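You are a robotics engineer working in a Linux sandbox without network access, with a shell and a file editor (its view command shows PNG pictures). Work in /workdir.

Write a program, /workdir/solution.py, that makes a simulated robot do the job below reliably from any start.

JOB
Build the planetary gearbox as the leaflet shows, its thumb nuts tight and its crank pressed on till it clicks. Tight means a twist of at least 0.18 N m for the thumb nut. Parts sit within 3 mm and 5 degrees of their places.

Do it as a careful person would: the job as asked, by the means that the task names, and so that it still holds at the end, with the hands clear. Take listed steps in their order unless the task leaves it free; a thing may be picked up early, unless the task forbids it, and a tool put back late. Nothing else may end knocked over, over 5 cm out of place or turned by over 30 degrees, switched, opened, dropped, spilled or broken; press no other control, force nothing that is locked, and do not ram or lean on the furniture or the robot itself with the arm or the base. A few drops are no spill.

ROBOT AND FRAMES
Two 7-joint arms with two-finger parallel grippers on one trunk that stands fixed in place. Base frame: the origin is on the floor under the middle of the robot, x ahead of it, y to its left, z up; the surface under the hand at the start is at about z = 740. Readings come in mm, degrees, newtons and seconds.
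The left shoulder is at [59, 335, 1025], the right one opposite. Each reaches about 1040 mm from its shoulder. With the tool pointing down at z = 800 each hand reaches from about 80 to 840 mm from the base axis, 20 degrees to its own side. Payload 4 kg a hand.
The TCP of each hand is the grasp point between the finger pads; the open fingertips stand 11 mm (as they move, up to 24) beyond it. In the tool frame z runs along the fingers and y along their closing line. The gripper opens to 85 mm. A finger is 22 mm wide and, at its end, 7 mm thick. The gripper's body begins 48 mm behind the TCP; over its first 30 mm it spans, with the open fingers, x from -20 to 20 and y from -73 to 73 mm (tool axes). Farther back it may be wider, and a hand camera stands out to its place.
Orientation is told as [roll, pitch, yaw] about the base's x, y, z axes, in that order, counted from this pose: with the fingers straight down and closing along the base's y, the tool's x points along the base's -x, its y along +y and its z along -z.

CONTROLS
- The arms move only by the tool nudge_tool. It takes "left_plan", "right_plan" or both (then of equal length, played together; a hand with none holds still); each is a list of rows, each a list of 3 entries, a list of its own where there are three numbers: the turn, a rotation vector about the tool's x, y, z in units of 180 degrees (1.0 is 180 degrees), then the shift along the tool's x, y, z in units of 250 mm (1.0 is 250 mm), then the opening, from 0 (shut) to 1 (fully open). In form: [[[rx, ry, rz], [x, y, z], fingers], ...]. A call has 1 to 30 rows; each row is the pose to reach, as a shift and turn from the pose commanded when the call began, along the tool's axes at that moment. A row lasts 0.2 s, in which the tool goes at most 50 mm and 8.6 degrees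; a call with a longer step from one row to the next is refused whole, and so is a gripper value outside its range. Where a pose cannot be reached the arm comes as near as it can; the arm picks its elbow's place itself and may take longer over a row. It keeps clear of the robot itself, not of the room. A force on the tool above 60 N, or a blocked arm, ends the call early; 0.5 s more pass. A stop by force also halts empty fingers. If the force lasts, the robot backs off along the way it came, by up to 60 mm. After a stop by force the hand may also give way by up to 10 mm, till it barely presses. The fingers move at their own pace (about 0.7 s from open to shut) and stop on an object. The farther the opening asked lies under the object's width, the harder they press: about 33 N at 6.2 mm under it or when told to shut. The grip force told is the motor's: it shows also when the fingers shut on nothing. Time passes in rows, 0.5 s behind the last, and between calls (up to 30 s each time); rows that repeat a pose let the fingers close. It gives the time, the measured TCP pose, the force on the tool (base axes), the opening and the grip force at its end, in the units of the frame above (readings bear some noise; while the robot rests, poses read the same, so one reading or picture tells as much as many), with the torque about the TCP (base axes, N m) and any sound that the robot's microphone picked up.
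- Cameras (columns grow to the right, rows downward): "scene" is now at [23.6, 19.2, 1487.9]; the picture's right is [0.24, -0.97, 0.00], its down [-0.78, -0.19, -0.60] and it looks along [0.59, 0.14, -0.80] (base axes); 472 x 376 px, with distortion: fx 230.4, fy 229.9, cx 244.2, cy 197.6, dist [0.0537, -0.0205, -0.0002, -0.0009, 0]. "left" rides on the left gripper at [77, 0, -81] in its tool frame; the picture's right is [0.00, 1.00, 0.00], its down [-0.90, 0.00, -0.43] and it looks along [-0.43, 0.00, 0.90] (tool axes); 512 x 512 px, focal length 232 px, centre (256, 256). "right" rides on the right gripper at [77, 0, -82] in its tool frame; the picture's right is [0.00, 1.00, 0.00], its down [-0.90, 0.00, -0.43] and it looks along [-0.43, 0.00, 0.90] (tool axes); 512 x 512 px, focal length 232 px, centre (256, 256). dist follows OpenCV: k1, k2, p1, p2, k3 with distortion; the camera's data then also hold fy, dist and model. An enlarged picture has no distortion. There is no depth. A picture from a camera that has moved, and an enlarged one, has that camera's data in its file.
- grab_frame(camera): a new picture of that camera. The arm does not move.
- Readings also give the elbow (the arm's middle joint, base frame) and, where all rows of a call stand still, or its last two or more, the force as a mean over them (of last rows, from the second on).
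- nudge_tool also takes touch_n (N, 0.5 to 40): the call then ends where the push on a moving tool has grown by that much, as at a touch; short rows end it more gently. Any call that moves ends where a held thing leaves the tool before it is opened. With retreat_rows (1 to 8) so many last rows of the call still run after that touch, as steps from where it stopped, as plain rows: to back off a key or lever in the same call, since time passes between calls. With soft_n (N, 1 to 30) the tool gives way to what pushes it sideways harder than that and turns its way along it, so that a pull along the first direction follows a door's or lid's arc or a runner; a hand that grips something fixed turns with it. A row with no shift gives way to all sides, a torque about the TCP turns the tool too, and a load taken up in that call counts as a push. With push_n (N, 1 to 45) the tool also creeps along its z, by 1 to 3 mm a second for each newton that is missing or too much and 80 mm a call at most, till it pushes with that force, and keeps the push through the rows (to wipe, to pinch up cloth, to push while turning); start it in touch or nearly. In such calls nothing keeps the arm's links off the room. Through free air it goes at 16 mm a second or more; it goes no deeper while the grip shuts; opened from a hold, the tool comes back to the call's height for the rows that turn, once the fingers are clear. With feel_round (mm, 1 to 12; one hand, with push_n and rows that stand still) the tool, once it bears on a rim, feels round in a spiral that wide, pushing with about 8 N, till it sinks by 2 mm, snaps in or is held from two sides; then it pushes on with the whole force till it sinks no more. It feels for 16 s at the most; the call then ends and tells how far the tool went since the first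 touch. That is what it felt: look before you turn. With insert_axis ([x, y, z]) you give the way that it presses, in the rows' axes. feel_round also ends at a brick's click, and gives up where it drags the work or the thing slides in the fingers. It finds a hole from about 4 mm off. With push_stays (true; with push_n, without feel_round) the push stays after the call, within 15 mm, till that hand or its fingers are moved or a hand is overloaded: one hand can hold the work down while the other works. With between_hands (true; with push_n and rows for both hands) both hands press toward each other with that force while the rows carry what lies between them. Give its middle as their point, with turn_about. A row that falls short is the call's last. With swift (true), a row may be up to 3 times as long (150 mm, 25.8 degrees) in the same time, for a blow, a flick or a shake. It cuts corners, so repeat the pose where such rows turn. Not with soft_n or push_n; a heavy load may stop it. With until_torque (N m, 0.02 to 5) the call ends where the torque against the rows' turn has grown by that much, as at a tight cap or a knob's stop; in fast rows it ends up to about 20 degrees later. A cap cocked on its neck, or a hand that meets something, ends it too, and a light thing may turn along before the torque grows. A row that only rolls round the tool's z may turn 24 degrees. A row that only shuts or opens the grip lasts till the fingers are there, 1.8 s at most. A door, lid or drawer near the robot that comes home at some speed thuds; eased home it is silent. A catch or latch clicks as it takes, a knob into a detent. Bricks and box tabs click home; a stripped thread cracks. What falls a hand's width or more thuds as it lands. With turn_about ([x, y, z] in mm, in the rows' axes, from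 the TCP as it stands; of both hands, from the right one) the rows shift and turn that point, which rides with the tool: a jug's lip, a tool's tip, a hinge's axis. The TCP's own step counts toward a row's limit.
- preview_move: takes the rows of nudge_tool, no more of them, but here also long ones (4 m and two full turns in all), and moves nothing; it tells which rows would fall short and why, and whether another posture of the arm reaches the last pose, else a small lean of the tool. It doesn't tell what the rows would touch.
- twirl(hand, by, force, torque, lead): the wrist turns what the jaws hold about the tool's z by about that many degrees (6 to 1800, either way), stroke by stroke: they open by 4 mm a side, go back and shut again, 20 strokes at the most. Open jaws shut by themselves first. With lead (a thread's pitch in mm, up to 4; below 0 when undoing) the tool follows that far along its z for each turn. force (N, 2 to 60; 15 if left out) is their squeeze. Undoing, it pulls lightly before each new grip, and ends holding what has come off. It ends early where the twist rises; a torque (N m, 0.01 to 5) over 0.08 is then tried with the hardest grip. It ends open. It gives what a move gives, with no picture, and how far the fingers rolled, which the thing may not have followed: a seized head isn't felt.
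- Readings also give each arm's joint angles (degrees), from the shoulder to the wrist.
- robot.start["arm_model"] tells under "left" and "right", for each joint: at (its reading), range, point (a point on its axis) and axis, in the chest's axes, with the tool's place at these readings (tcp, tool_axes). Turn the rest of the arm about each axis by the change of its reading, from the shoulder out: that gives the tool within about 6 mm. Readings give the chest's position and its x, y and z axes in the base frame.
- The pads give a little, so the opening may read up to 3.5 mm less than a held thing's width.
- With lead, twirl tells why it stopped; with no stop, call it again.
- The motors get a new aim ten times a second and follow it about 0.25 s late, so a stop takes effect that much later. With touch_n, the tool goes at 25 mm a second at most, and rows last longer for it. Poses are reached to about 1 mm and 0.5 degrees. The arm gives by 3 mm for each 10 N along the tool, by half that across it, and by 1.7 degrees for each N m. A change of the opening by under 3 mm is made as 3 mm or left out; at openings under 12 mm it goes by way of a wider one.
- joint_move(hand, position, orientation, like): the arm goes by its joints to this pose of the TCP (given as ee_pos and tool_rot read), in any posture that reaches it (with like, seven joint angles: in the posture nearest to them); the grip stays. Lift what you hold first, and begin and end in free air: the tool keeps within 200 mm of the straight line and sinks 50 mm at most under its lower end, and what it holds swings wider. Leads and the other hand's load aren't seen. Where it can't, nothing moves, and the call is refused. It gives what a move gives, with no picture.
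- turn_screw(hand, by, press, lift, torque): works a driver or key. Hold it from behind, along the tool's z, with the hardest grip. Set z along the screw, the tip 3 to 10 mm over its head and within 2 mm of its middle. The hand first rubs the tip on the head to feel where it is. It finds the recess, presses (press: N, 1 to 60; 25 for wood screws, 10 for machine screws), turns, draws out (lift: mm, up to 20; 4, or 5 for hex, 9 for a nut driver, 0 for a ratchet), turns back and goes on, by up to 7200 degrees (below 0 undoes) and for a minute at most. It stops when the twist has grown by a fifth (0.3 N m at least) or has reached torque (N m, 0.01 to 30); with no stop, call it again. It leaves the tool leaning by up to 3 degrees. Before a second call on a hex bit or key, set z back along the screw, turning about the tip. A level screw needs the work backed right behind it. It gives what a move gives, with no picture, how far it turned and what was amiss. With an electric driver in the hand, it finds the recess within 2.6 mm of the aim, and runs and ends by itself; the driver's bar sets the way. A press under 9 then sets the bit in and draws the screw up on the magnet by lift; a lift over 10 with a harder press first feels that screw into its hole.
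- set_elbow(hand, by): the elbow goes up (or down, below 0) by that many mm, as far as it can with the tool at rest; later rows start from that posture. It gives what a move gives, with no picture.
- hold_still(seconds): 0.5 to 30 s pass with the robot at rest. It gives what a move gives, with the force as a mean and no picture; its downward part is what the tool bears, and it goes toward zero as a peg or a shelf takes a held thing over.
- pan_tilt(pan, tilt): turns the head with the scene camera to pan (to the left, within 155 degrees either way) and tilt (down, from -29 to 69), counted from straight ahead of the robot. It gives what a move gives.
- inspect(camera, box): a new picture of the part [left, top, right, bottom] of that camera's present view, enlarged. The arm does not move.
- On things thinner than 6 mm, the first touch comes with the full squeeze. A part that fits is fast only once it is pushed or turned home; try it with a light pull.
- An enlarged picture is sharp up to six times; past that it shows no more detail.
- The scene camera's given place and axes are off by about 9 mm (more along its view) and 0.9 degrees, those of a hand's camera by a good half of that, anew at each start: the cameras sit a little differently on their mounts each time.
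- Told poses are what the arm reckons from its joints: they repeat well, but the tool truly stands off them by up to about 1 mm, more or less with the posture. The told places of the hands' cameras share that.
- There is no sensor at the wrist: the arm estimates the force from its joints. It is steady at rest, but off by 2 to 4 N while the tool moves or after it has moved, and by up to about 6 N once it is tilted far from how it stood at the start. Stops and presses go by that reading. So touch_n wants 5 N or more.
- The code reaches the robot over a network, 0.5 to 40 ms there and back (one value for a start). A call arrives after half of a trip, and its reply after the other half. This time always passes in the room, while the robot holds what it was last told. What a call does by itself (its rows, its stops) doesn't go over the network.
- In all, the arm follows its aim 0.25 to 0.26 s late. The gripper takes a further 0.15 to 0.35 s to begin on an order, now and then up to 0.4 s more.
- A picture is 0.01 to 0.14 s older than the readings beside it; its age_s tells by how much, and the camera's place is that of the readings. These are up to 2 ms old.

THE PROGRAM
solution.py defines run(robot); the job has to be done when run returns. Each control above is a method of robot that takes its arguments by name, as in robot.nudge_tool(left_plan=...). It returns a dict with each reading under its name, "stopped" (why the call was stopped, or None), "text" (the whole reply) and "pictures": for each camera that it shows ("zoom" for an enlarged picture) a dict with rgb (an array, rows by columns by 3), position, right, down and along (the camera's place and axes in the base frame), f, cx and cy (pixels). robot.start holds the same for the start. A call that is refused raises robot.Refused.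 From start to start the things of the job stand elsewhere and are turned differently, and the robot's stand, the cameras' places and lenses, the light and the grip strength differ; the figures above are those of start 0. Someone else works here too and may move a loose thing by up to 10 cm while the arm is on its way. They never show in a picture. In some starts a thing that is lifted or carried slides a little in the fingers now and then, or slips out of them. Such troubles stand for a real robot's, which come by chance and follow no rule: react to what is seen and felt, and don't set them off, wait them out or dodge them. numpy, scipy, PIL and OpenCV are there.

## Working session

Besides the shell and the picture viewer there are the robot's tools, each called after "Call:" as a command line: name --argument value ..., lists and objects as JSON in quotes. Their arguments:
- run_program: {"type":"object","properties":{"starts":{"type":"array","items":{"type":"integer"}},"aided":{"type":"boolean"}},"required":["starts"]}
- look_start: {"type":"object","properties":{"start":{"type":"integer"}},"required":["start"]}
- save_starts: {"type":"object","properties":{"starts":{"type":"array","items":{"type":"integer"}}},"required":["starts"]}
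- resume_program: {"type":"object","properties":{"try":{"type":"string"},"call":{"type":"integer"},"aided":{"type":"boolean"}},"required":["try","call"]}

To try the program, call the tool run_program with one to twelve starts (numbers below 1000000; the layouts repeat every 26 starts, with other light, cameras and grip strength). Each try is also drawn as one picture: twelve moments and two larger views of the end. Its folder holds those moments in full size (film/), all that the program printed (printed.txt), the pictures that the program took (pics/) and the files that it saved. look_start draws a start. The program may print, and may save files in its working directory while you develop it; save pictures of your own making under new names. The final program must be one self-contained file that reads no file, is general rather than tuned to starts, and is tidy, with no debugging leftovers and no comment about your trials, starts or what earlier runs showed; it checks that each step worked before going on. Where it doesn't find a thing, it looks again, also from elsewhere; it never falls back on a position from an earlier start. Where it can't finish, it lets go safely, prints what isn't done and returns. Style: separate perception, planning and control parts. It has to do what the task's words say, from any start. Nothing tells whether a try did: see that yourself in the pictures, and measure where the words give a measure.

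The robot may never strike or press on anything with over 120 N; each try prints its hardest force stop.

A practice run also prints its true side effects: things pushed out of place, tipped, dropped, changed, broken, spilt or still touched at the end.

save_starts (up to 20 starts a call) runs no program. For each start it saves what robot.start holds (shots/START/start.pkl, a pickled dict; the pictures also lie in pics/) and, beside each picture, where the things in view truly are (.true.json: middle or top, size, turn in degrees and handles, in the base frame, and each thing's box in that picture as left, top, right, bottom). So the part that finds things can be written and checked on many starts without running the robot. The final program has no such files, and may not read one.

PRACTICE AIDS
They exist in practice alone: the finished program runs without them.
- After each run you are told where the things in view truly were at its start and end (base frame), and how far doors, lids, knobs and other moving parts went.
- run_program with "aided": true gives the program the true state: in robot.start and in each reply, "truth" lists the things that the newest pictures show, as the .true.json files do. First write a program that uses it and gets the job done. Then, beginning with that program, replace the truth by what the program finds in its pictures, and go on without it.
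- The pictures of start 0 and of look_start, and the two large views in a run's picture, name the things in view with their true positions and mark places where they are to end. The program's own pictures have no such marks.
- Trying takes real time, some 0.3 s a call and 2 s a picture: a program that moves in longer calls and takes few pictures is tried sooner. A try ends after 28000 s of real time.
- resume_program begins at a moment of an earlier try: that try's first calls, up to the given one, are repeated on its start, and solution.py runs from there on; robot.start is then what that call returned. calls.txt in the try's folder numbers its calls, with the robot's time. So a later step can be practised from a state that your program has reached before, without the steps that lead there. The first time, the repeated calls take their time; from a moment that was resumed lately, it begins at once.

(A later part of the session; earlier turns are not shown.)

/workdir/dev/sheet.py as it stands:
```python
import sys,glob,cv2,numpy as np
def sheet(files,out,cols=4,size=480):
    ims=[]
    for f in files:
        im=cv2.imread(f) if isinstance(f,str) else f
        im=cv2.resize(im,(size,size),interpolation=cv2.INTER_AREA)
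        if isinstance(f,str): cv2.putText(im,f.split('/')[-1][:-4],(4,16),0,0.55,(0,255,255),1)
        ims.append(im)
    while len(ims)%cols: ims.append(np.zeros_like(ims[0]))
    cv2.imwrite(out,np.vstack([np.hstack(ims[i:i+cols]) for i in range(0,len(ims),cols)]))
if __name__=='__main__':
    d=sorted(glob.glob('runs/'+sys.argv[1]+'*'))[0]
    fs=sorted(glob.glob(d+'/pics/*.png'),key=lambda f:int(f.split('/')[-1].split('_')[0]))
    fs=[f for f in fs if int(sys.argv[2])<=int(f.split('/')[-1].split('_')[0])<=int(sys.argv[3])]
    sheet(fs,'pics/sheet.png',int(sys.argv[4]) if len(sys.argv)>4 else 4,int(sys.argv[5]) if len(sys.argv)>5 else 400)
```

Call:
run_program --starts '[0]' --aided true

```text
start 0: the program ran to its end; ended at 98 s after 90 calls; force stops 0; side effects: none; picture: runs/006_start0/film.png
truly, at the start (base frame, mm): gearbox base middle [597.0, 184.0, 772.0], turned -95.0 degrees; large bearing middle [667.0, -117.0, 744.0], turned -24.0 degrees; large bearing middle [489.0, 60.0, 744.0], turned -152.0 degrees; planet carrier middle [616.0, 565.0, 758.0], turned 91.0 degrees; brass bush middle [577.0, -5.0, 751.0], turned -85.0 degrees; planet gear middle [721.0, 104.0, 750.0], turned 95.0 degrees; brass bush middle [463.0, 279.0, 751.0], turned 4.0 degrees; planet gear middle [618.0, -235.0, 750.0], turned -95.0 degrees; brass bush middle [479.0, 131.0, 751.0], turned -67.0 degrees; planet gear middle [657.0, -61.0, 750.0], turned -159.0 degrees; sun gear middle [608.0, 57.0, 764.0], turned -146.0 degrees; ring gear middle [566.0, 418.0, 754.0], turned -107.0 degrees; spacer middle [513.0, -51.0, 746.0], turned -175.0 degrees; spacer middle [433.0, 160.0, 746.0], turned -125.0 degrees; spacer middle [409.0, -23.0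, 746.0], turned -52.0 degrees; top bridge middle [727.0, 388.0, 744.0], turned -80.0 degrees
truly, at the end (base frame, mm): gearbox base middle [597.0, 184.0, 772.0], turned -95.0 degrees; large bearing middle [667.0, -117.0, 744.0], turned -24.0 degrees; large bearing middle [489.0, 60.0, 744.0], turned -152.0 degrees; planet carrier middle [616.0, 565.0, 758.0], turned 91.0 degrees; brass bush middle [577.0, -5.0, 751.0], turned -85.0 degrees; planet gear middle [721.0, 104.0, 750.0], turned 95.0 degrees; brass bush middle [463.0, 279.0, 751.0], turned 4.0 degrees; planet gear middle [618.0, -235.0, 750.0], turned -95.0 degrees; brass bush middle [479.0, 131.0, 751.0], turned -67.0 degrees; planet gear middle [657.0, -61.0, 750.0], turned -159.0 degrees; sun gear middle [608.0, 57.0, 764.0], turned -146.0 degrees; ring gear middle [566.0, 418.0, 754.0], turned -107.0 degrees; spacer middle [513.0, -51.0, 746.0], turned -175.0 degrees; spacer middle [433.0, 160.0, 746.0], turned -125.0 degrees; spacer middle [409.0, -23.0, 746.0], turned -52.0 degrees; top bridge middle [727.0, 388.0, 744.0], turned -80.0 degrees
[-1.3, 35.3, 2.8, 122.7, -4.2, 22.1, 7.3] None
touch12 69.6 [420.9 349.8 764.2] [0.0, 0.0, -179.8] F [-2.0, 0.0, 0.4] T [0.01, -0.46, 0.14] w 12.2 0.0 [-1.4, 35.7, 2.7, 122.8, -4.2, 21.6, 7.3] stopped in row 11 (left hand): the force on the tool changed by as much as was asked; the commanded pose now lies on the row's line, as far along as the tool got
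    70.5 [420.7 349.8 764.2] [0.0, 0.0, -179.7] F [-2.4, 0.0, -0.1] T [0.02, -0.46, 0.14] w 12.2 0.2 [-1.4, 35.7, 2.7, 122.8, -4.2, 21.5, 7.2] None
    71.2 [420.6 349.7 765.3] [0.0, 0.0, -179.8] F [-1.5, -0.5, -0.3] T [0.24, -0.34, 0.16] w 12.2 0.1 [-1.3, 35.5, 2.7, 122.8, -4.2, 21.7, 7.2] None
    71.9 [420.6 349.7 765.2] [0.0, 0.0, -179.8] F [-1.5, -0.6, -0.3] T [0.24, -0.34, 0.17] w 12.2 0.1 [-1.3, 35.6, 2.7, 122.8, -4.2, 21.7, 7.2] None
    72.6 [420.7 349.7 766.4] [0.0, 0.0, -179.8] F [-1.5, -1.1, -0.9] T [0.36, -0.27, 0.04] w 12.2 0.1 [-1.3, 35.4, 2.7, 122.8, -4.2, 21.9, 7.2] None
    73.3 [420.8 349.8 767.4] [0.0, 0.0, -179.7] F [-1.5, -2.2, -1.1] T [0.4, -0.21, -0.05] w 12.2 0.0 [-1.3, 35.2, 2.8, 122.7, -4.2, 22.1, 7.2] None
touch0 78.0 [420. 350. 764.] [0.1, -0.4, 179.8] F [-1.7, -0.5, 1.1] T [0.04, -0.04, 0.13] w 0.0 23.3 [-1.7, 35.9, 2.5, 122.6, -4.0, 22.0, 7.6] stopped in row 11 (left hand): the force on the tool changed by as much as was asked; the commanded pose now lies on the row's line, as far along as the tool got
    78.9 [420.1 350.  764. ] [0.1, -0.4, 179.8] F [-1.4, -0.4, 0.7] T [0.03, -0.02, 0.13] w 0.0 24.2 [-1.7, 35.9, 2.5, 122.5, -4.0, 22.0, 7.6] None
    79.6 [420.1 350.  764.8] [0.1, -0.3, 179.8] F [-1.0, -0.4, 0.3] T [0.07, -0.03, 0.07] w 0.0 24.0 [-1.6, 35.7, 2.5, 122.5, -4.0, 22.2, 7.6] None
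    80.3 [420.1 350.  764.7] [0.1, -0.4, 179.8] F [-1.0, -0.3, 0.3] T [0.07, -0.02, 0.07] w 0.0 24.4 [-1.6, 35.7, 2.5, 122.5, -4.0, 22.2, 7.6] None
    81.1 [420.  350.1 765.9] [0.1, -0.3, 179.8] F [-0.9, 0.0, 0.0] T [0.02, -0.06, 0.19] w 0.0 24.0 [-1.6, 35.5, 2.5, 122.5, -4.0, 22.4, 7.6] None
    81.8 [420.1 350.  767. ] [0.1, -0.3, 179.8] F [-0.3, 0.2, 0.3] T [0.04, 0.04, 0.1] w 0.0 24.3 [-1.6, 35.4, 2.5, 122.5, -4.0, 22.6, 7.6] None
a 84.4 [560.2 129.  949.1] [-0.2, -0.2, 179.9] F [-1.5, -1.2, -2.6] T [0.24, -0.19, 0.19] w 0.0 24.0 [24.5, 35.6, 4.8, 74.6, -2.9, 70.2, -19.5] None
[537.2 -94.5 992.1] [1.9, -13.9, 72.6]
[559.7 129.9 950.4] [0.1, -0.2, 90.0] 85.0
[560.1 130.5 950.1] [0.0, 0.2, 89.9] 35.3
[560.1 130.5 950.2] [0.0, 0.2, 89.9] 12.2
[560.3 129.  949.4] [-0.3, 0.1, -179.7] 20.3
```

```bash
cd /workdir; python3 dev/sheet.py 006 1 300 4 480; head -c 9000 runs/006*/printed.txt
```

```text
a 3.0 [449.9 349.8 949.8] [0.2, 0.1, 90.1] F [-1.1, -1.1, -1.5] T [0.23, -0.04, 0.06] w 85.0 0.0 [-13.4, 18.1, -13.3, 104.4, 4.7, 58.3, 88.1] None
a 5.9 [420.1 349.9 899.9] [0.0, 0.2, 179.9] F [-0.3, -0.1, 0.2] T [0.0, 0.05, 0.06] w 85.0 0.0 [0.7, 18.0, 5.2, 115.3, -2.2, 46.6, 5.9] None
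clock: 7.4
left_ee_pos: [420.2, 349.9, 900.2]
left_tool_rot: [0.0, 0.2, 179.7]
left_contact_force: [-0.4, -0.2, 0.1]
left_mean force: [-0.37, -0.19, 0.11]
left_torque: [0.0, 0.04, 0.05]
left_width: 85.0
left_finger_force: 0.2
left_joint angles: [0.7, 18.0, 5.1, 115.2, -2.2, 46.6, 6.0]
left_elbow: [191.0, 333.9, 1425.0]
right_ee_pos: [516.1, -169.4, 1016.8]
right_tool_rot: [0.0, 0.0, 0.1]
right_contact_force: [-0.1, -0.2, 0.2]
right_mean force: [-0.02, -0.16, 0.11]
right_torque: [0.17, 0.07, 0.0]
right_width: 85.0
right_finger_force: 0.1
right_joint angles: [-6.4, 31.5, -43.8, 78.3, 21.7, 78.6, 142.8]
right_elbow: [274.1, -361.0, 1386.2]
chest position: [0.1, 0.1, 1024.8]
chest axes: [[1.0, 0.0, 0.0], [0.0, 1.0, 0.0], [0.0, 0.0, 1.0]]
head pan, tilt: [13.6, 52.9]
x+.2 8.1 [420.2 349.9 900.1] [0.0, 0.2, 179.7] F [-0.3, -0.2, 0.0] T [0.02, 0.05, 0.05] w 85.0 0.0 [0.7, 18.0, 5.1, 115.2, -2.2, 46.6, 6.0] None
x+.2 8.8 [420.2 349.9 900.2] [0.0, 0.2, 179.7] F [-0.3, -0.2, 0.1] T [0.01, 0.05, 0.05] w 85.0 0.0 [0.7, 18.0, 5.1, 115.2, -2.2, 46.6, 6.0] None
x+.2 9.6 [421.3 350.2 900.1] [0.0, 0.2, 179.7] F [-0.7, -0.1, -0.6] T [-0.09, 0.01, 0.04] w 85.0 0.1 [0.7, 18.1, 5.1, 115.1, -2.2, 46.7, 6.0] None
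x+.2 10.3 [421.4 350.1 900.1] [0.0, 0.2, 179.7] F [-0.8, -0.1, -0.6] T [-0.09, 0.01, 0.03] w 85.0 0.1 [0.7, 18.1, 5.1, 115.1, -2.2, 46.7, 6.0] None
x+.2 11.0 [421.4 350.1 900.2] [0.0, 0.2, 179.7] F [-0.7, -0.1, -0.6] T [-0.09, 0.02, 0.04] w 85.0 0.0 [0.7, 18.1, 5.1, 115.1, -2.2, 46.7, 6.0] None
x+.2 11.7 [421.4 350.1 900.2] [0.0, 0.2, 179.7] F [-0.7, -0.1, -0.6] T [-0.09, 0.01, 0.04] w 85.0 0.1 [0.7, 18.1, 5.1, 115.1, -2.2, 46.7, 6.0] None
x-.2 12.4 [421.4 350.1 900.2] [0.0, 0.2, 179.7] F [-0.7, -0.1, -0.6] T [-0.1, 0.02, 0.04] w 85.0 0.0 [0.7, 18.1, 5.1, 115.1, -2.2, 46.7, 6.0] None
x-.2 13.1 [421.4 350.1 900.2] [0.0, 0.2, 179.7] F [-0.7, -0.1, -0.6] T [-0.09, 0.02, 0.04] w 85.0 0.0 [0.7, 18.1, 5.1, 115.1, -2.2, 46.7, 6.0] None
x-.2 13.8 [421.4 350.1 900.2] [0.0, 0.2, 179.7] F [-0.6, -0.1, -0.6] T [-0.09, 0.03, 0.03] w 85.0 0.0 [0.7, 18.1, 5.1, 115.1, -2.2, 46.7, 6.0] None
x-.2 14.6 [421.4 350.1 900.2] [0.0, 0.2, 179.7] F [-0.7, -0.1, -0.5] T [-0.09, 0.02, 0.04] w 85.0 0.1 [0.7, 18.1, 5.1, 115.1, -2.2, 46.7, 6.0] None
x-.2 15.3 [420.4 350.  900.3] [0.0, 0.2, 179.7] F [0.2, -0.3, -0.9] T [0.04, 0.14, -0.04] w 85.0 0.1 [0.7, 18.0, 5.1, 115.2, -2.2, 46.6, 6.0] None
x-.2 16.0 [420.4 350.  900.3] [0.0, 0.2, 179.7] F [0.2, -0.3, -0.9] T [0.04, 0.14, -0.04] w 85.0 0.1 [0.7, 18.0, 5.1, 115.2, -2.2, 46.7, 6.0] None
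y+.5 16.7 [420.4 350.  900.2] [0.0, 0.2, 179.7] F [0.3, -0.2, -0.9] T [0.03, 0.15, -0.04] w 85.0 0.1 [0.7, 18.0, 5.1, 115.2, -2.2, 46.6, 6.0] None
y+.5 17.4 [420.7 348.6 900.1] [0.0, 0.2, 179.7] F [-0.3, -0.7, -1.3] T [-0.01, 0.08, -0.06] w 85.0 0.1 [0.8, 18.0, 5.1, 115.2, -2.2, 46.7, 5.8] None
y+.5 18.1 [420.6 348.6 900. ] [0.0, 0.2, 179.7] F [-0.4, -0.7, -1.1] T [-0.02, 0.07, -0.06] w 85.0 0.0 [0.8, 18.0, 5.1, 115.2, -2.2, 46.7, 5.8] None
fix 18.8 [419.4 350.  900.2] [0.0, 0.2, -179.8] F [0.5, -0.8, -0.3] T [0.01, 0.12, -0.05] w 85.0 0.1 [0.7, 17.9, 5.3, 115.4, -2.2, 46.6, 5.6] None
fix 19.6 [420.5 350.  900.3] [0.1, -0.3, -179.8] F [-0.1, -0.5, -0.5] T [-0.09, 0.07, -0.11] w 85.0 0.1 [0.6, 18.3, 5.2, 114.8, -2.3, 47.3, 5.7] None
fix 20.3 [419.8 350.1 899.8] [0.0, 0.2, 179.7] F [-1.1, -0.2, -0.8] T [-0.13, -0.03, -0.1] w 85.0 0.0 [0.7, 18.0, 5.1, 115.4, -2.2, 46.6, 6.0] None
z 21.8 [420.2 350.  874.1] [0.0, 0.2, 179.7] F [-1.6, 0.6, -1.1] T [0.05, -0.12, 0.11] w 85.0 0.0 [0.4, 20.8, 4.9, 117.4, -2.6, 41.7, 6.4] None
z 23.3 [419.9 350.6 849. ] [0.0, 0.1, 179.8] F [-1.8, -1.1, -1.3] T [0.45, -0.11, -0.07] w 85.0 0.0 [0.0, 23.8, 4.6, 119.2, -3.1, 37.0, 6.9] None
z 24.8 [420.4 350.4 824.1] [0.0, 0.1, 179.7] F [-1.2, -1.9, -0.6] T [0.28, 0.06, -0.02] w 85.0 0.1 [-0.3, 27.1, 4.2, 120.6, -3.6, 32.3, 7.3] None
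z 26.3 [419.8 350.2 849.5] [0.0, 0.2, 179.7] F [-2.2, -0.5, -2.1] T [-0.01, -0.2, -0.09] w 85.0 0.1 [0.0, 23.7, 4.5, 119.3, -3.0, 36.9, 6.8] None
z 27.9 [419.9 350.3 874.4] [0.0, 0.2, 179.7] F [-2.7, 1.7, -1.9] T [-0.09, -0.59, 0.01] w 85.0 0.1 [0.3, 20.8, 4.8, 117.5, -2.5, 41.6, 6.4] None
z 29.4 [420.  350.3 899.7] [0.0, 0.2, 179.7] F [-1.4, 0.2, -1.3] T [0.22, -0.09, -0.08] w 85.0 0.0 [0.5, 18.0, 4.9, 115.4, -2.1, 46.5, 6.0] None
touch85 35.2 [420.1 349.9 750.6] [0.0, -0.1, -179.8] F [-1.4, -0.9, -0.7] T [0.1, -0.02, 0.01] w 85.0 0.3 [-1.5, 37.8, 2.6, 123.1, -4.7, 19.3, 7.8] stopped in row 18 (left hand): the force on the tool changed by as much as was asked; the commanded pose now lies on the row's line, as far along as the tool got
clock: 35.2
left_ee_pos: [420.1, 349.9, 750.6]
left_tool_rot: [0.0, -0.1, -179.8]
left_contact_force: [-1.4, -0.9, -0.7]
left_torque: [0.1, -0.02, 0.01]
left_width: 85.0
left_finger_force: 0.3
left_joint angles: [-1.5, 37.8, 2.6, 123.1, -4.7, 19.3, 7.8]
left_elbow: [318.0, 341.9, 1356.9]
right_ee_pos: [516.1, -169.4, 1016.8]
right_tool_rot: [0.0, 0.0, 0.1]
right_contact_force: [1.2, -0.2, 0.3]
right_torque: [0.05, 0.24, -0.05]
right_width: 85.0
right_finger_force: 0.1
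right_joint angles: [-6.4, 31.5, -43.8, 78.3, 21.7, 78.6, 142.8]
right_elbow: [274.1, -361.0, 1386.2]
left joints allow a turn about the tool's z of: [240.0, -250.0]
chest position: [0.1, 0.1, 1024.8]
chest axes: [[1.0, 0.0, 0.0], [0.0, 1.0, 0.0], [0.0, 0.0, 1.0]]
head pan, tilt: [13.6, 52.9]
stopped in row 18 (left hand): the force on the tool changed by as much as was asked; the commanded pose now lies on the row's line, as far along as the tool got
    36.1 [420.2 349.9 750.6] [0.0, -0.1, -179.8] F [-1.2, -1.0, -1.1] T [0.11, -0.01, 0.01] w 85.0 0.2 [-1.5, 37.8, 2.6, 123.1, -4.7, 19.3, 7.8] None
    36.8 [420.2 349.9 751.8] [0.0, -0.1, -179.8] F [-1.3, -1.1, -1.8] T [0.12, -0.04, 0.04] w 85.0 0.1 [-1.5, 37.6, 2.6, 123.1, -4.7, 19.4, 7.8] None
    37.5 [420.1 349.8 751.7] [0.0, -0.1, -179.8] F [-1.3, -1.1, -1.7] T [0.13, -0.04, 0.04] w 85.0 0.1 [-1.5, 37.6, 2.6, 123.1, -4.7, 19.5, 7.8] None
    38.3 [420.3 350.  752.7] [0.0, -0.1, -179.8] F [-1.0, -1.2, -1.6] T [0.26, -0.05, 0.13] w 85.0 0.0 [-1.5, 37.4, 2.6, 123.1, -4.7, 19.6, 7.8] None
    39.0 [420.4 350.1 753.9] [0.0, -0.1, -179.8] F [-0.8, -1.7, -1.3] T [0.3, -0.06, 0.09] w 85.0 0.1 [-1.4, 37.3, 2.6, 123.0, -4.7, 19.8, 7.8] None
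touch50 44.1 [420.4 349.7 760.8] [0.0, 0.0, -179.8] F [-1.2, -0.2, -0.6] T [-0.01, -0.11, -0.1] w 50.4 0.2 [-1.3, 36.2, 2.8, 123.0, -4.5, 20.9, 7.6] stopped in row 13 (left hand): the force on the tool changed by as much as was asked; the commanded pose now lies on the row's line, as far along as the tool got
    45.0 [420.4 349.8 760.8] [0.0, 0.1, -179.8] F [-1.3, -0.4, -1.2] T [0.0, -0.1, -0.11] w 50.4 0.0 [-1.3, 36.2, 2.7, 123.0, -4.5, 20.8, 7.6] None
    45.7 [420.4 349.8 761.8] [0.0, 0.1, -179.8] F [-1.9, -0.4, -1.2] T [0.04, -0.16, -0.09] w 50.4 0.1 [-1.3, 36.0, 2.8, 123.0, -4.5, 21.0, 7.5] None
    46.4 [420.4 349.8 761.7] [0.0, 0.1, -179.8] F [-1.7, -0.4, -1.3] T [0.03, -0.15, -0.1] w 50.4 0.0 [-1.3, 36.0, 2.8, 123.0, -4.5, 21.0, 7.5] None
    47.1 [420.6 349.8 762.8] [-0.1, 0.1, -179.8] F [-1.2, -0.2, -1.0] T [0.16, 0.05, -0.12] w 50.4 0.1 [-1.3, 35.9, 2.8, 123.0, -4.4, 21.2, 7.5] None
    47.9 [420.7 349.9 764. ] [-0.1, 0.1, -179.8] F [-1.6, -0.6, -0.5] T [0.06, -0.07, -0.08] w 50.4 0.1 [-1.2, 35.7, 2.8, 122.9, -4.4, 21.4, 7.5] None
touch30 52.5 [420.5 349.5 763.4] [0.0, 0.1, -179.8] F [-1.3, 0.1, -0.3] T [0.02, -0.2, 0.04] w 30.4 0.0 [-1.3, 35.8, 2.8, 123.0, -4.4, 21.2, 7.4] stopped in row 10 (left hand): the force on the tool changed by as much as was asked; the commanded pose now lies on the row's line, as far along as the tool got
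    53.4 [420.2 349.5 763.4] [0.0, 0.1, -179.8] F [-1.4, 0.0, -0.7] T [0.03, -0.21, 0.03] w 30.4 0.0 [-1.3, 35.8, 2.8, 123.0, -4.4, 21.2, 7.4] None
    54.1 [420.2 349.4 764.6] [0.0, 0.1, -179.8] F [-1.4, -0.7, -0.3] T [0.05, -0.18, -0.02] w 30.4 0.0 [-1.2, 35.6, 2.8, 123.0, -4.4, 21.3, 7.4] None
    54.9 [420.2 349.4 764.5] [-0.1, 0.1, -179.8] F [-1.4, -0.7, -0.3] T [0.05, -0.18, -0.02] w 30.4 0.0 [-1.2, 35.6, 2.8, 123.0, -4.4, 21.3, 7.4] None
    55.6 [420.2 349.6 765.4] [-0.1, 0.1, -179.8] F [-1.7, -1.2, -1.0] T [0.31, -0.14, 0.01] w 30.4 0.2 [-1.2, 35.4, 2.8, 123.0, -4.3, 21.5, 7.4] None
    56.3 [420.3 349.4 766.6] [-0.1, 0.1, -179.8] F [-1.5, -1.9, -1.3] T [0.44, -0.09, 0.0] w 30.4 0.1 [-1.2, 35.3, 2.9, 123.0, -4.3, 21.7, 7.3] None
touch20 61.0 [420.5 350.2 764.1] [0.0, 0.0, -179.8] F [-0.9, 0.1, 0.1] T [0.06, -0.07, 0.04] w 20.3 0.1 [-1.4, 35.7, 2.7, 122.8, -4.3, 21.5, 7.4] stopped in row 11 (left hand): the force on the tool changed by as much as was asked; the commanded pose now lies on the row's line, as far along as the tool got
```

View /workdir/pics/sheet.png

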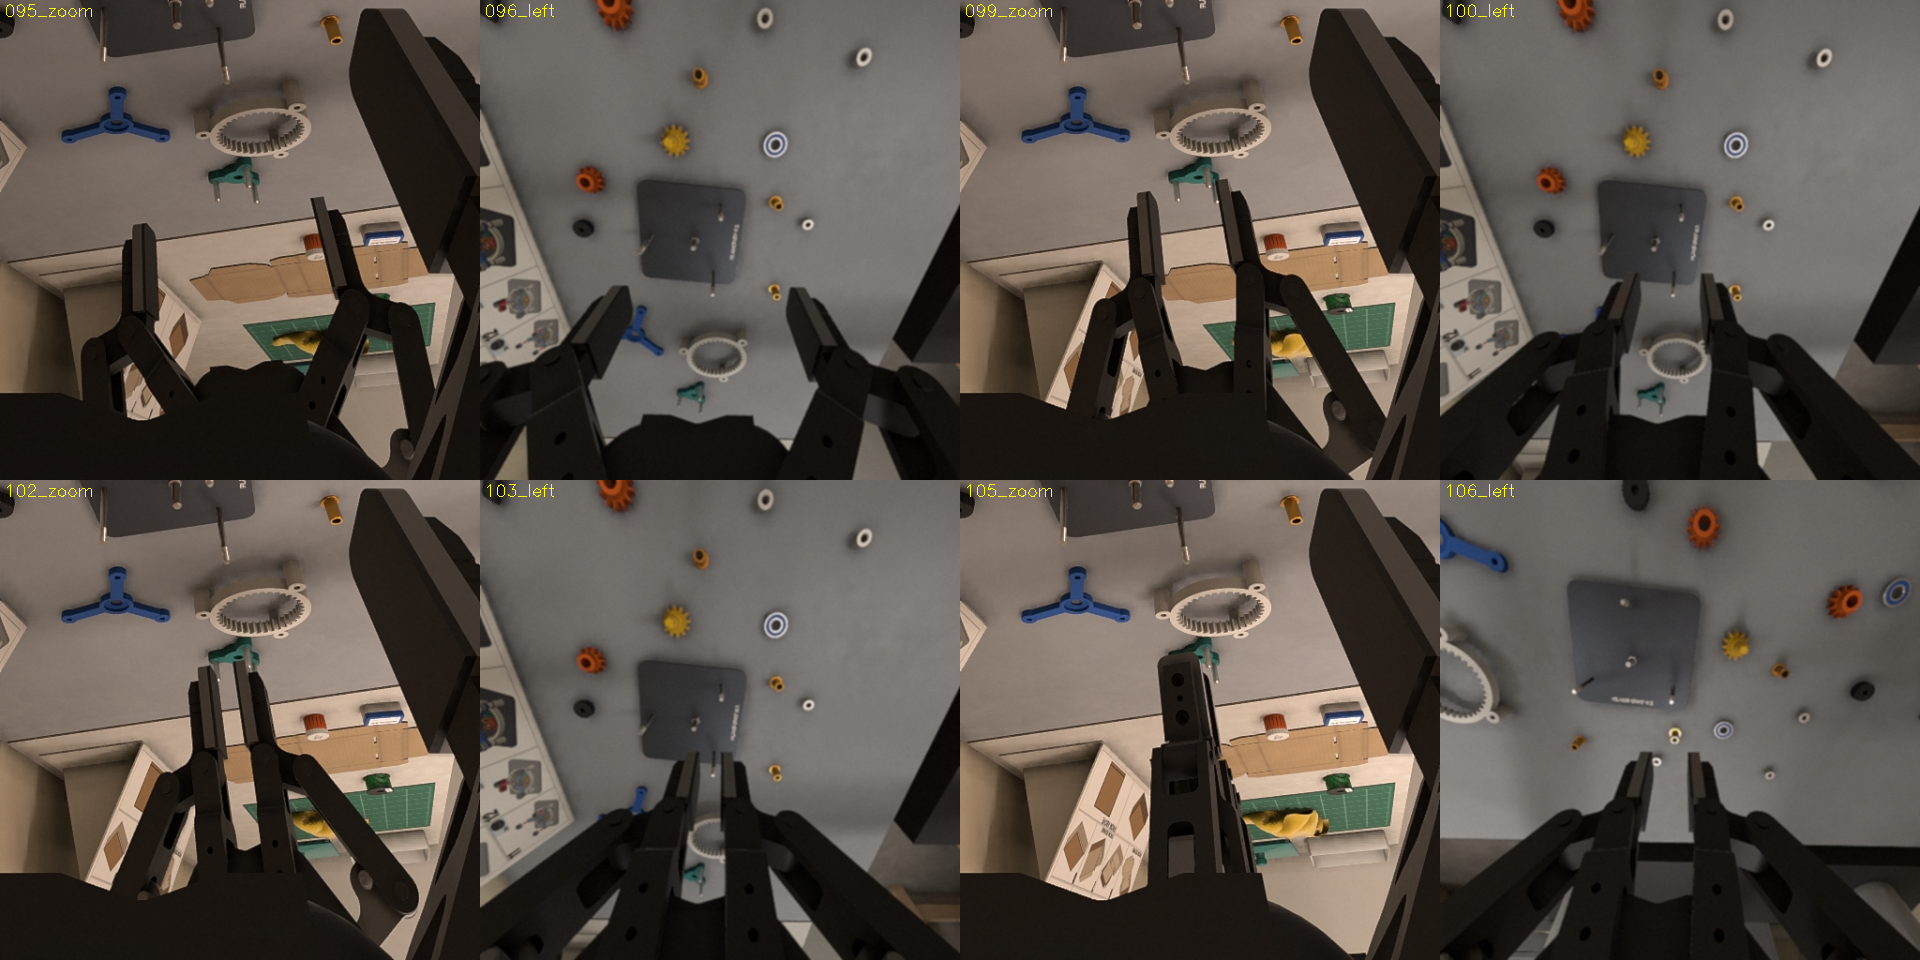

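```bash
cd /workdir; cat > dev/ov2.py <<'E'
import pickle,cv2,numpy as np,json,sys
sys.path.insert(0,'dev')
from sheet import sheet
ims=[]
for s in range(1,13):
    st=pickle.load(open(f'shots/{s}/start.pkl','rb'))
    for c in ('left','right'):
        im=st['pictures'][c]['rgb'][:,:,::-1].copy()
        g=cv2.cvtColor(im,cv2.COLOR_BGR2GRAY).astype(np.float32)
        a=np.abs(cv2.Laplacian(g,cv2.CV_32F)); b=np.abs(cv2.Laplacian(cv2.GaussianBlur(g,(0,0),1.5),cv2.CV_32F))
        print(s,c,'sharp %.1f noise %.1f'%(np.percentile(a,99.5)/np.percentile(b,99.5),np.median(a)),np.median(im[:150].reshape(-1,3),0))
        cv2.putText(im,f'{s}{c}',(5,30),0,1,(0,255,255),2); ims.append(im)
sheet(ims,'pics/sheet.png',6,330)
E
python3 dev/ov2.py
```

```text
1 left sharp 10.2 noise 3.0 [106. 106. 108.]
1 right sharp 14.0 noise 2.0 [ 99. 101. 104.]
2 left sharp 14.2 noise 3.0 [145. 144. 146.]
2 right sharp 3.2 noise 2.0 [109. 104. 102.]
3 left sharp 7.8 noise 3.0 [124. 122. 125.]
3 right sharp 4.2 noise 2.0 [102. 106. 108.]
4 left sharp 10.2 noise 3.0 [162. 158. 153.]
4 right sharp 6.9 noise 3.0 [141. 146. 148.]
5 left sharp 5.7 noise 3.0 [114. 123. 135.]
5 right sharp 7.9 noise 5.0 [115. 120. 121.]
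6 left sharp 14.1 noise 5.0 [138. 139. 142.]
6 right sharp 5.5 noise 5.0 [144. 142. 141.]
7 left sharp 4.0 noise 5.0 [143. 140. 139.]
7 right sharp 4.6 noise 2.0 [137. 139. 140.]
8 left sharp 12.3 noise 2.0 [153. 155. 159.]
8 right sharp 4.2 noise 2.0 [108. 112. 119.]
9 left sharp 8.6 noise 2.0 [155. 161. 170.]
9 right sharp 3.2 noise 3.0 [150. 153. 159.]
10 left sharp 10.6 noise 5.0 [166. 161. 160.]
10 right sharp 5.0 noise 3.0 [141. 145. 150.]
11 left sharp 13.6 noise 4.0 [146. 157. 169.]
11 right sharp 3.3 noise 5.0 [137. 146. 155.]
12 left sharp 3.5 noise 5.0 [164. 163. 160.]
12 right sharp 6.7 noise 3.0 [208. 185. 178.]
```

View /workdir/pics/sheet.png

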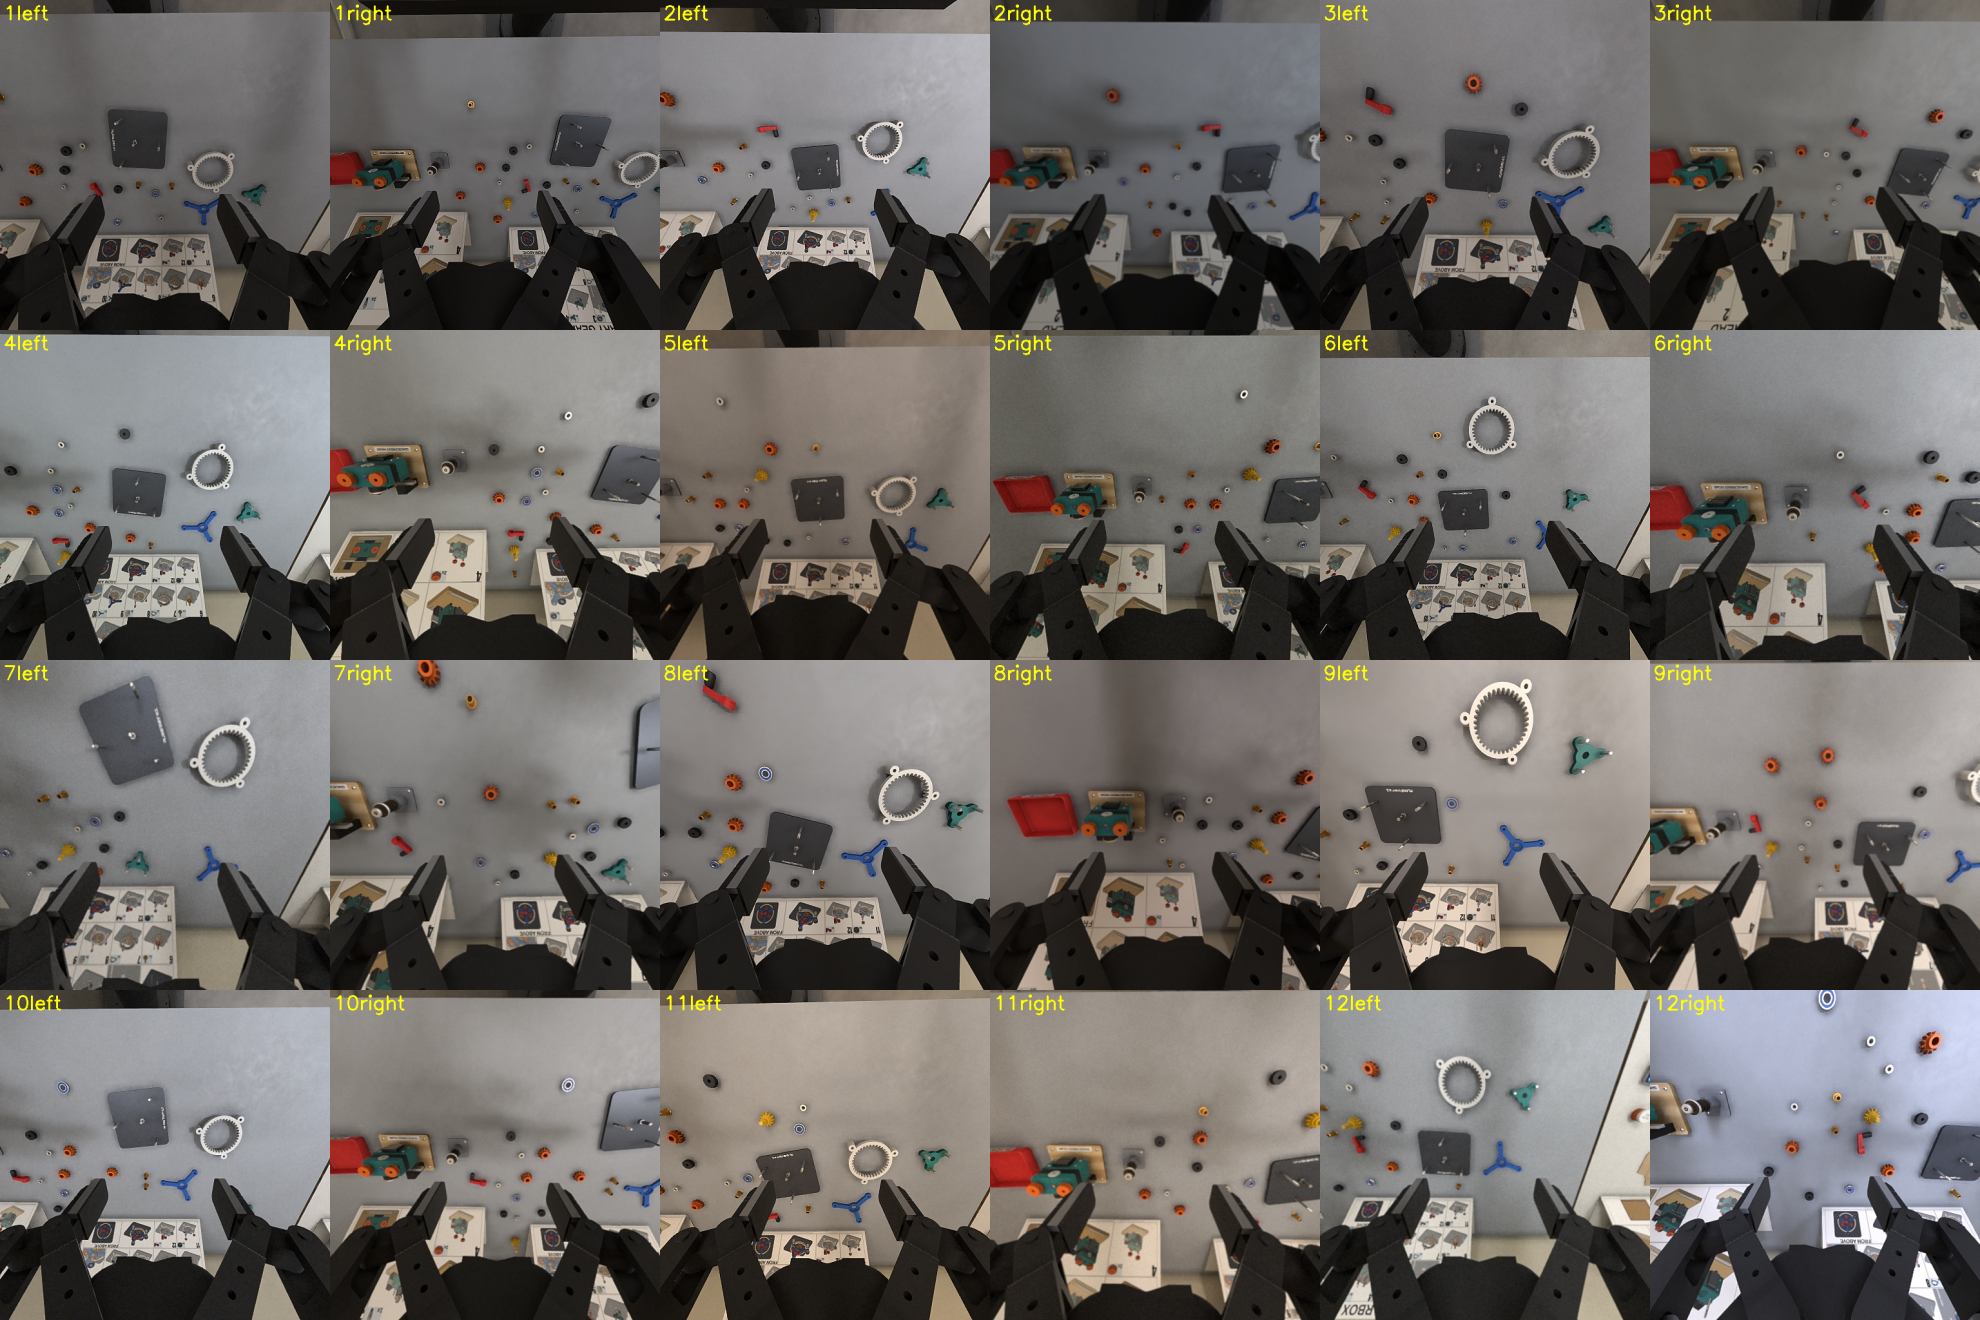

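```bash
cd /workdir; cat > dev/base1.py <<'E'
import numpy as np, cv2, math, pickle
from scipy.spatial.transform import Rotation as Rot
np.set_printoptions(precision=2,suppress=True)
R0 = np.diag([-1.0, 1.0, -1.0])
def rot_of(rpy):
    return Rot.from_euler('xyz', rpy, degrees=True).as_matrix() @ R0
def rpy_of(R):
    return Rot.from_matrix(R @ R0).as_euler('xyz', degrees=True)
def Rz(a): return Rot.from_euler('z',a,degrees=True).as_matrix()
def tool(yaw,tilt=0,toward=0):
    t=np.radians(toward); ax=np.array([np.sin(t),-np.cos(t),0])
    return Rot.from_rotvec(ax*tilt,degrees=True).as_matrix()@rot_of([0,0,yaw])
class Arm:
    def __init__(s, robot, name, st):
        s.robot, s.name, s.st = robot, name, st
        s.grip = st[name+'_width']/85.0
        s.cp,s.cR=s.p,s.R
        c=robot.start['pictures'][name]
        s.mR=s.R.T@np.array([c['right'],c['down'],c['along']]).T; s.mp=s.R.T@(c['position']-s.p)
    @property
    def p(s): return np.array(s.st[s.name+'_ee_pos'], float)
    @property
    def R(s): return rot_of(s.st[s.name+'_tool_rot'])
    def call(s, rows, **kw):
        r = s.robot.nudge_tool(**{s.name+'_plan': rows}, **kw)
        s.st.update({k:v for k,v in r.items()})
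        return r
    def move(s, p=None, R=None, grip=None, step=45., astep=8., hold=0, **kw):
        if grip is not None: s.grip = grip/85
        p = s.cp if p is None else np.array(p, float)
        R = s.cR if R is None else R
        while True:
            d = s.cR.T @ (p - s.cp)
            w = Rot.from_matrix(s.cR.T @ R).as_rotvec(degrees=True)
            n = max(1, int(math.ceil(max(np.linalg.norm(d)/step, np.linalg.norm(w)/astep))))
            m = min(n, 30-hold)
            rows = [[(w*(i+1)/n/180).tolist(), (d*(i+1)/n/250).tolist(), float(s.grip)] for i in range(m)]
            rows += [rows[-1]]*hold
            r = s.call(rows, **kw)
            s.cp=s.cp+s.cR@d*m/n; s.cR=s.cR@Rot.from_rotvec(w*m/n,degrees=True).as_matrix()
            if r['stopped'] or np.linalg.norm(s.cp-s.p)>3:
                print('  !',r['stopped'],s.cp,s.p)
                s.cp=s.p
                if Rot.from_matrix(s.cR.T@s.R).magnitude()>0.02: s.cR=s.R
            if m == n or r['stopped']: return r
    def cam(s):
        M=s.R@s.mR
        return dict(position=s.p+s.R@s.mp,right=M[:,0],down=M[:,1],along=M[:,2],f=232.1,cx=256,cy=256)
    def zoom(s,P,rad):
        c=s.cam(); u,v=proj(c,P); z=(np.array(P)-c['position'])@c['along']
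        h=max(43,rad*c['f']/z); h=min(h,255)
        u=min(max(u,h),512-h); v=min(max(v,h),512-h)
        return s.robot.inspect(camera=s.name,box=[int(u-h),int(v-h),int(u-h)+int(2*h),int(v-h)+int(2*h)])['pictures']['zoom']
    def view(s,P,R,off):
        """camera at P+off"""
        return s.move(np.array(P,float)+off-R@s.mp,R)
def proj(c,P):
    d=np.array(P,float)-c['position']; z=d@c['along']
    return np.stack([c['cx']+c['f']*(d@c['right'])/z, c['cy']+c['f']*(d@c['down'])/z],-1)
def back(c,u,v,z):
    d=np.array(c['along'])+np.array(c['right'])*(u-c['cx'])/c['f']+np.array(c['down'])*(v-c['cy'])/c['f']
    return np.array(c['position'])+d*(z-c['position'][2])/d[2]
E
cat dev/base1.py > solution.py; cat >> solution.py <<'E'
def run(robot):
    st = dict(robot.start)
    L = Arm(robot,'left',st); R = Arm(robot,'right',st)
    print(L.mp,L.mR)
    R.move([350,-500,1050])
    out=[]
    def shot(tag,P,rad):
        c=L.zoom(P,rad); out.append((tag,c,L.p,L.R,st['left_joint angles'])); print(tag,L.p-L.cp,st['left_tool_rot'],st['left_joint angles'])
    B=np.array([511,173,748.])
    for yaw in (0,60,120,180,240,300):
        L.move(B+[0,0,100],tool(yaw)); shot('cal',B,30)
    shot('cal',B,30)
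    for yaw in (270,180,90):
        L.view(B,tool(yaw),[0,0,180]); shot('cal',B,30)
    for n,P,rad in [('sun',[486,99,764],40),('spacer',[460,187,746],20),('bush',[467,-142,751],20),('planet',[527,-141,750],25),('carrier',[602,520,758],55),('ring',[601,350,754],90),('base',[646,133,760],90)]:
        P=np.array(P,float)
        h=190 if n!='base' else 230
        L.view(P,tool(90 if P[1]>0 else 60),[0,0,h]); shot(n,P,rad*1.1)
        for yaw in (0,120):
            Rt=tool(yaw,25,yaw)
            d=np.array([-np.cos(np.radians(yaw)),-np.sin(np.radians(yaw)),0])
            L.view(P,Rt,d*150+[0,0,150]); shot(n,P,rad)
    P=np.array([786,330,744.])
    L.view(P,tool(180),[0,0,200]); shot('bridge',P,90)
    L.view(P,tool(90),[-60,-100,170]); shot('bridge',P,80)
    L.view(P,tool(0,15,0),[-130,0,150]); shot('bridge',P,80)
    pickle.dump(dict(out=out,mp=L.mp,mR=L.mR,am=robot.start['arm_model']),open('geo.pkl','wb'))
E
```

```text
(no output)
```

Call:
run_program --starts '[11]' --aided true

```text
start 11: the program crashed; ended at 0 s after 1 calls; force stops 0; side effects: none; picture: runs/007_start11/film.png
truly, at the start (base frame, mm): gearbox base middle [646.0, 133.0, 772.0], turned -80.0 degrees; large bearing middle [511.0, 173.0, 744.0], turned 68.0 degrees; large bearing middle [655.0, 10.0, 744.0], turned -173.0 degrees; planet carrier middle [602.0, 520.0, 758.0], turned 92.0 degrees; brass bush middle [711.0, -29.0, 751.0], turned 179.0 degrees; planet gear middle [527.0, -141.0, 750.0], turned -132.0 degrees; brass bush middle [467.0, -142.0, 751.0], turned -145.0 degrees; planet gear middle [752.0, -173.0, 750.0], turned 126.0 degrees; brass bush middle [773.0, 178.0, 751.0], turned -148.0 degrees; planet gear middle [694.0, -275.0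, 750.0], turned -44.0 degrees; sun gear middle [486.0, 99.0, 764.0], turned 178.0 degrees; ring gear middle [601.0, 350.0, 754.0], turned -98.0 degrees; spacer middle [669.0, -52.0, 746.0], turned -21.0 degrees; spacer middle [460.0, 187.0, 746.0], turned 52.0 degrees; spacer middle [689.0, -213.0, 746.0], turned 63.0 degrees; top bridge middle [786.0, 330.0, 744.0], turned -70.0 degrees
truly, at the end (base frame, mm): gearbox base middle [646.0, 133.0, 772.0], turned -80.0 degrees; large bearing middle [511.0, 173.0, 744.0], turned 68.0 degrees; large bearing middle [655.0, 10.0, 744.0], turned -173.0 degrees; planet carrier middle [602.0, 520.0, 758.0], turned 92.0 degrees; brass bush middle [711.0, -29.0, 751.0], turned 179.0 degrees; planet gear middle [527.0, -141.0, 750.0], turned -132.0 degrees; brass bush middle [467.0, -142.0, 751.0], turned -145.0 degrees; planet gear middle [752.0, -173.0, 750.0], turned 126.0 degrees; brass bush middle [773.0, 178.0, 751.0], turned -148.0 degrees; planet gear middle [694.0, -275.0, 750.0], turned -44.0 degrees; sun gear middle [486.0, 99.0, 764.0], turned 178.0 degrees; ring gear middle [601.0, 350.0, 754.0], turned -98.0 degrees; spacer middle [669.0, -52.0, 746.0], turned -21.0 degrees; spacer middle [460.0, 187.0, 746.0], turned 52.0 degrees; spacer middle [689.0, -213.0, 746.0], turned 63.0 degrees; top bridge middle [786.0, 330.0, 744.0], turned -70.0 degrees
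[ 77.56   0.16 -82.34] [[ 0.   -0.9  -0.43]
 [ 1.   -0.    0.  ]
 [-0.   -0.43  0.9 ]]
Traceback (most recent call last):
  File "solution.py", line 67, in run
    R.move([350,-500,1050])
    ~~~~~~^^^^^^^^^^^^^^^^^
  File "solution.py", line 39, in move
    r = s.call(rows, **kw)
  File "solution.py", line 25, in call
    r = s.robot.nudge_tool(**{s.name+'_plan': rows}, **kw)
Refused: 1.0023529411764707 is not a number from 0 to 1
```

```bash
cd /workdir; ls runs/007*; python3 dev/sheet.py 007 1 300 7 280; head -c 2000 runs/007*/printed.txt
```

```text
film
film.png
pics
printed.txt
solution.py
[ 77.56   0.16 -82.34] [[ 0.   -0.9  -0.43]
 [ 1.   -0.    0.  ]
 [-0.   -0.43  0.9 ]]
Traceback (most recent call last):
  File "solution.py", line 67, in run
    R.move([350,-500,1050])
    ~~~~~~^^^^^^^^^^^^^^^^^
  File "solution.py", line 39, in move
    r = s.call(rows, **kw)
  File "solution.py", line 25, in call
    r = s.robot.nudge_tool(**{s.name+'_plan': rows}, **kw)
Refused: 1.0023529411764707 is not a number from 0 to 1Traceback (most recent call last):
  File "/workdir/dev/sheet.py", line 15, in <module>
    sheet(fs,'pics/sheet.png',int(sys.argv[4]) if len(sys.argv)>4 else 4,int(sys.argv[5]) if len(sys.argv)>5 else 400)
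    ~~~~~^^^^^^^^^^^^^^^^^^^^^^^^^^^^^^^^^^^^^^^^^^^^^^^^^^^^^^^^^^^^^^^^^^^^^^^^^^^^^^^^^^^^^^^^^^^^^^^^^^^^^^^^^^^^^
  File "/workdir/dev/sheet.py", line 10, in sheet
    cv2.imwrite(out,np.vstack([np.hstack(ims[i:i+cols]) for i in range(0,len(ims),cols)]))
                    ~~~~~~~~~^^^^^^^^^^^^^^^^^^^^^^^^^^^^^^^^^^^^^^^^^^^^^^^^^^^^^^^^^^^^
    return _nx.concatenate(arrs, 0, dtype=dtype, casting=casting)
           ~~~~~~~~~~~~~~~^^^^^^^^^^^^^^^^^^^^^^^^^^^^^^^^^^^^^^^
ValueError: need at least one array to concatenate
```

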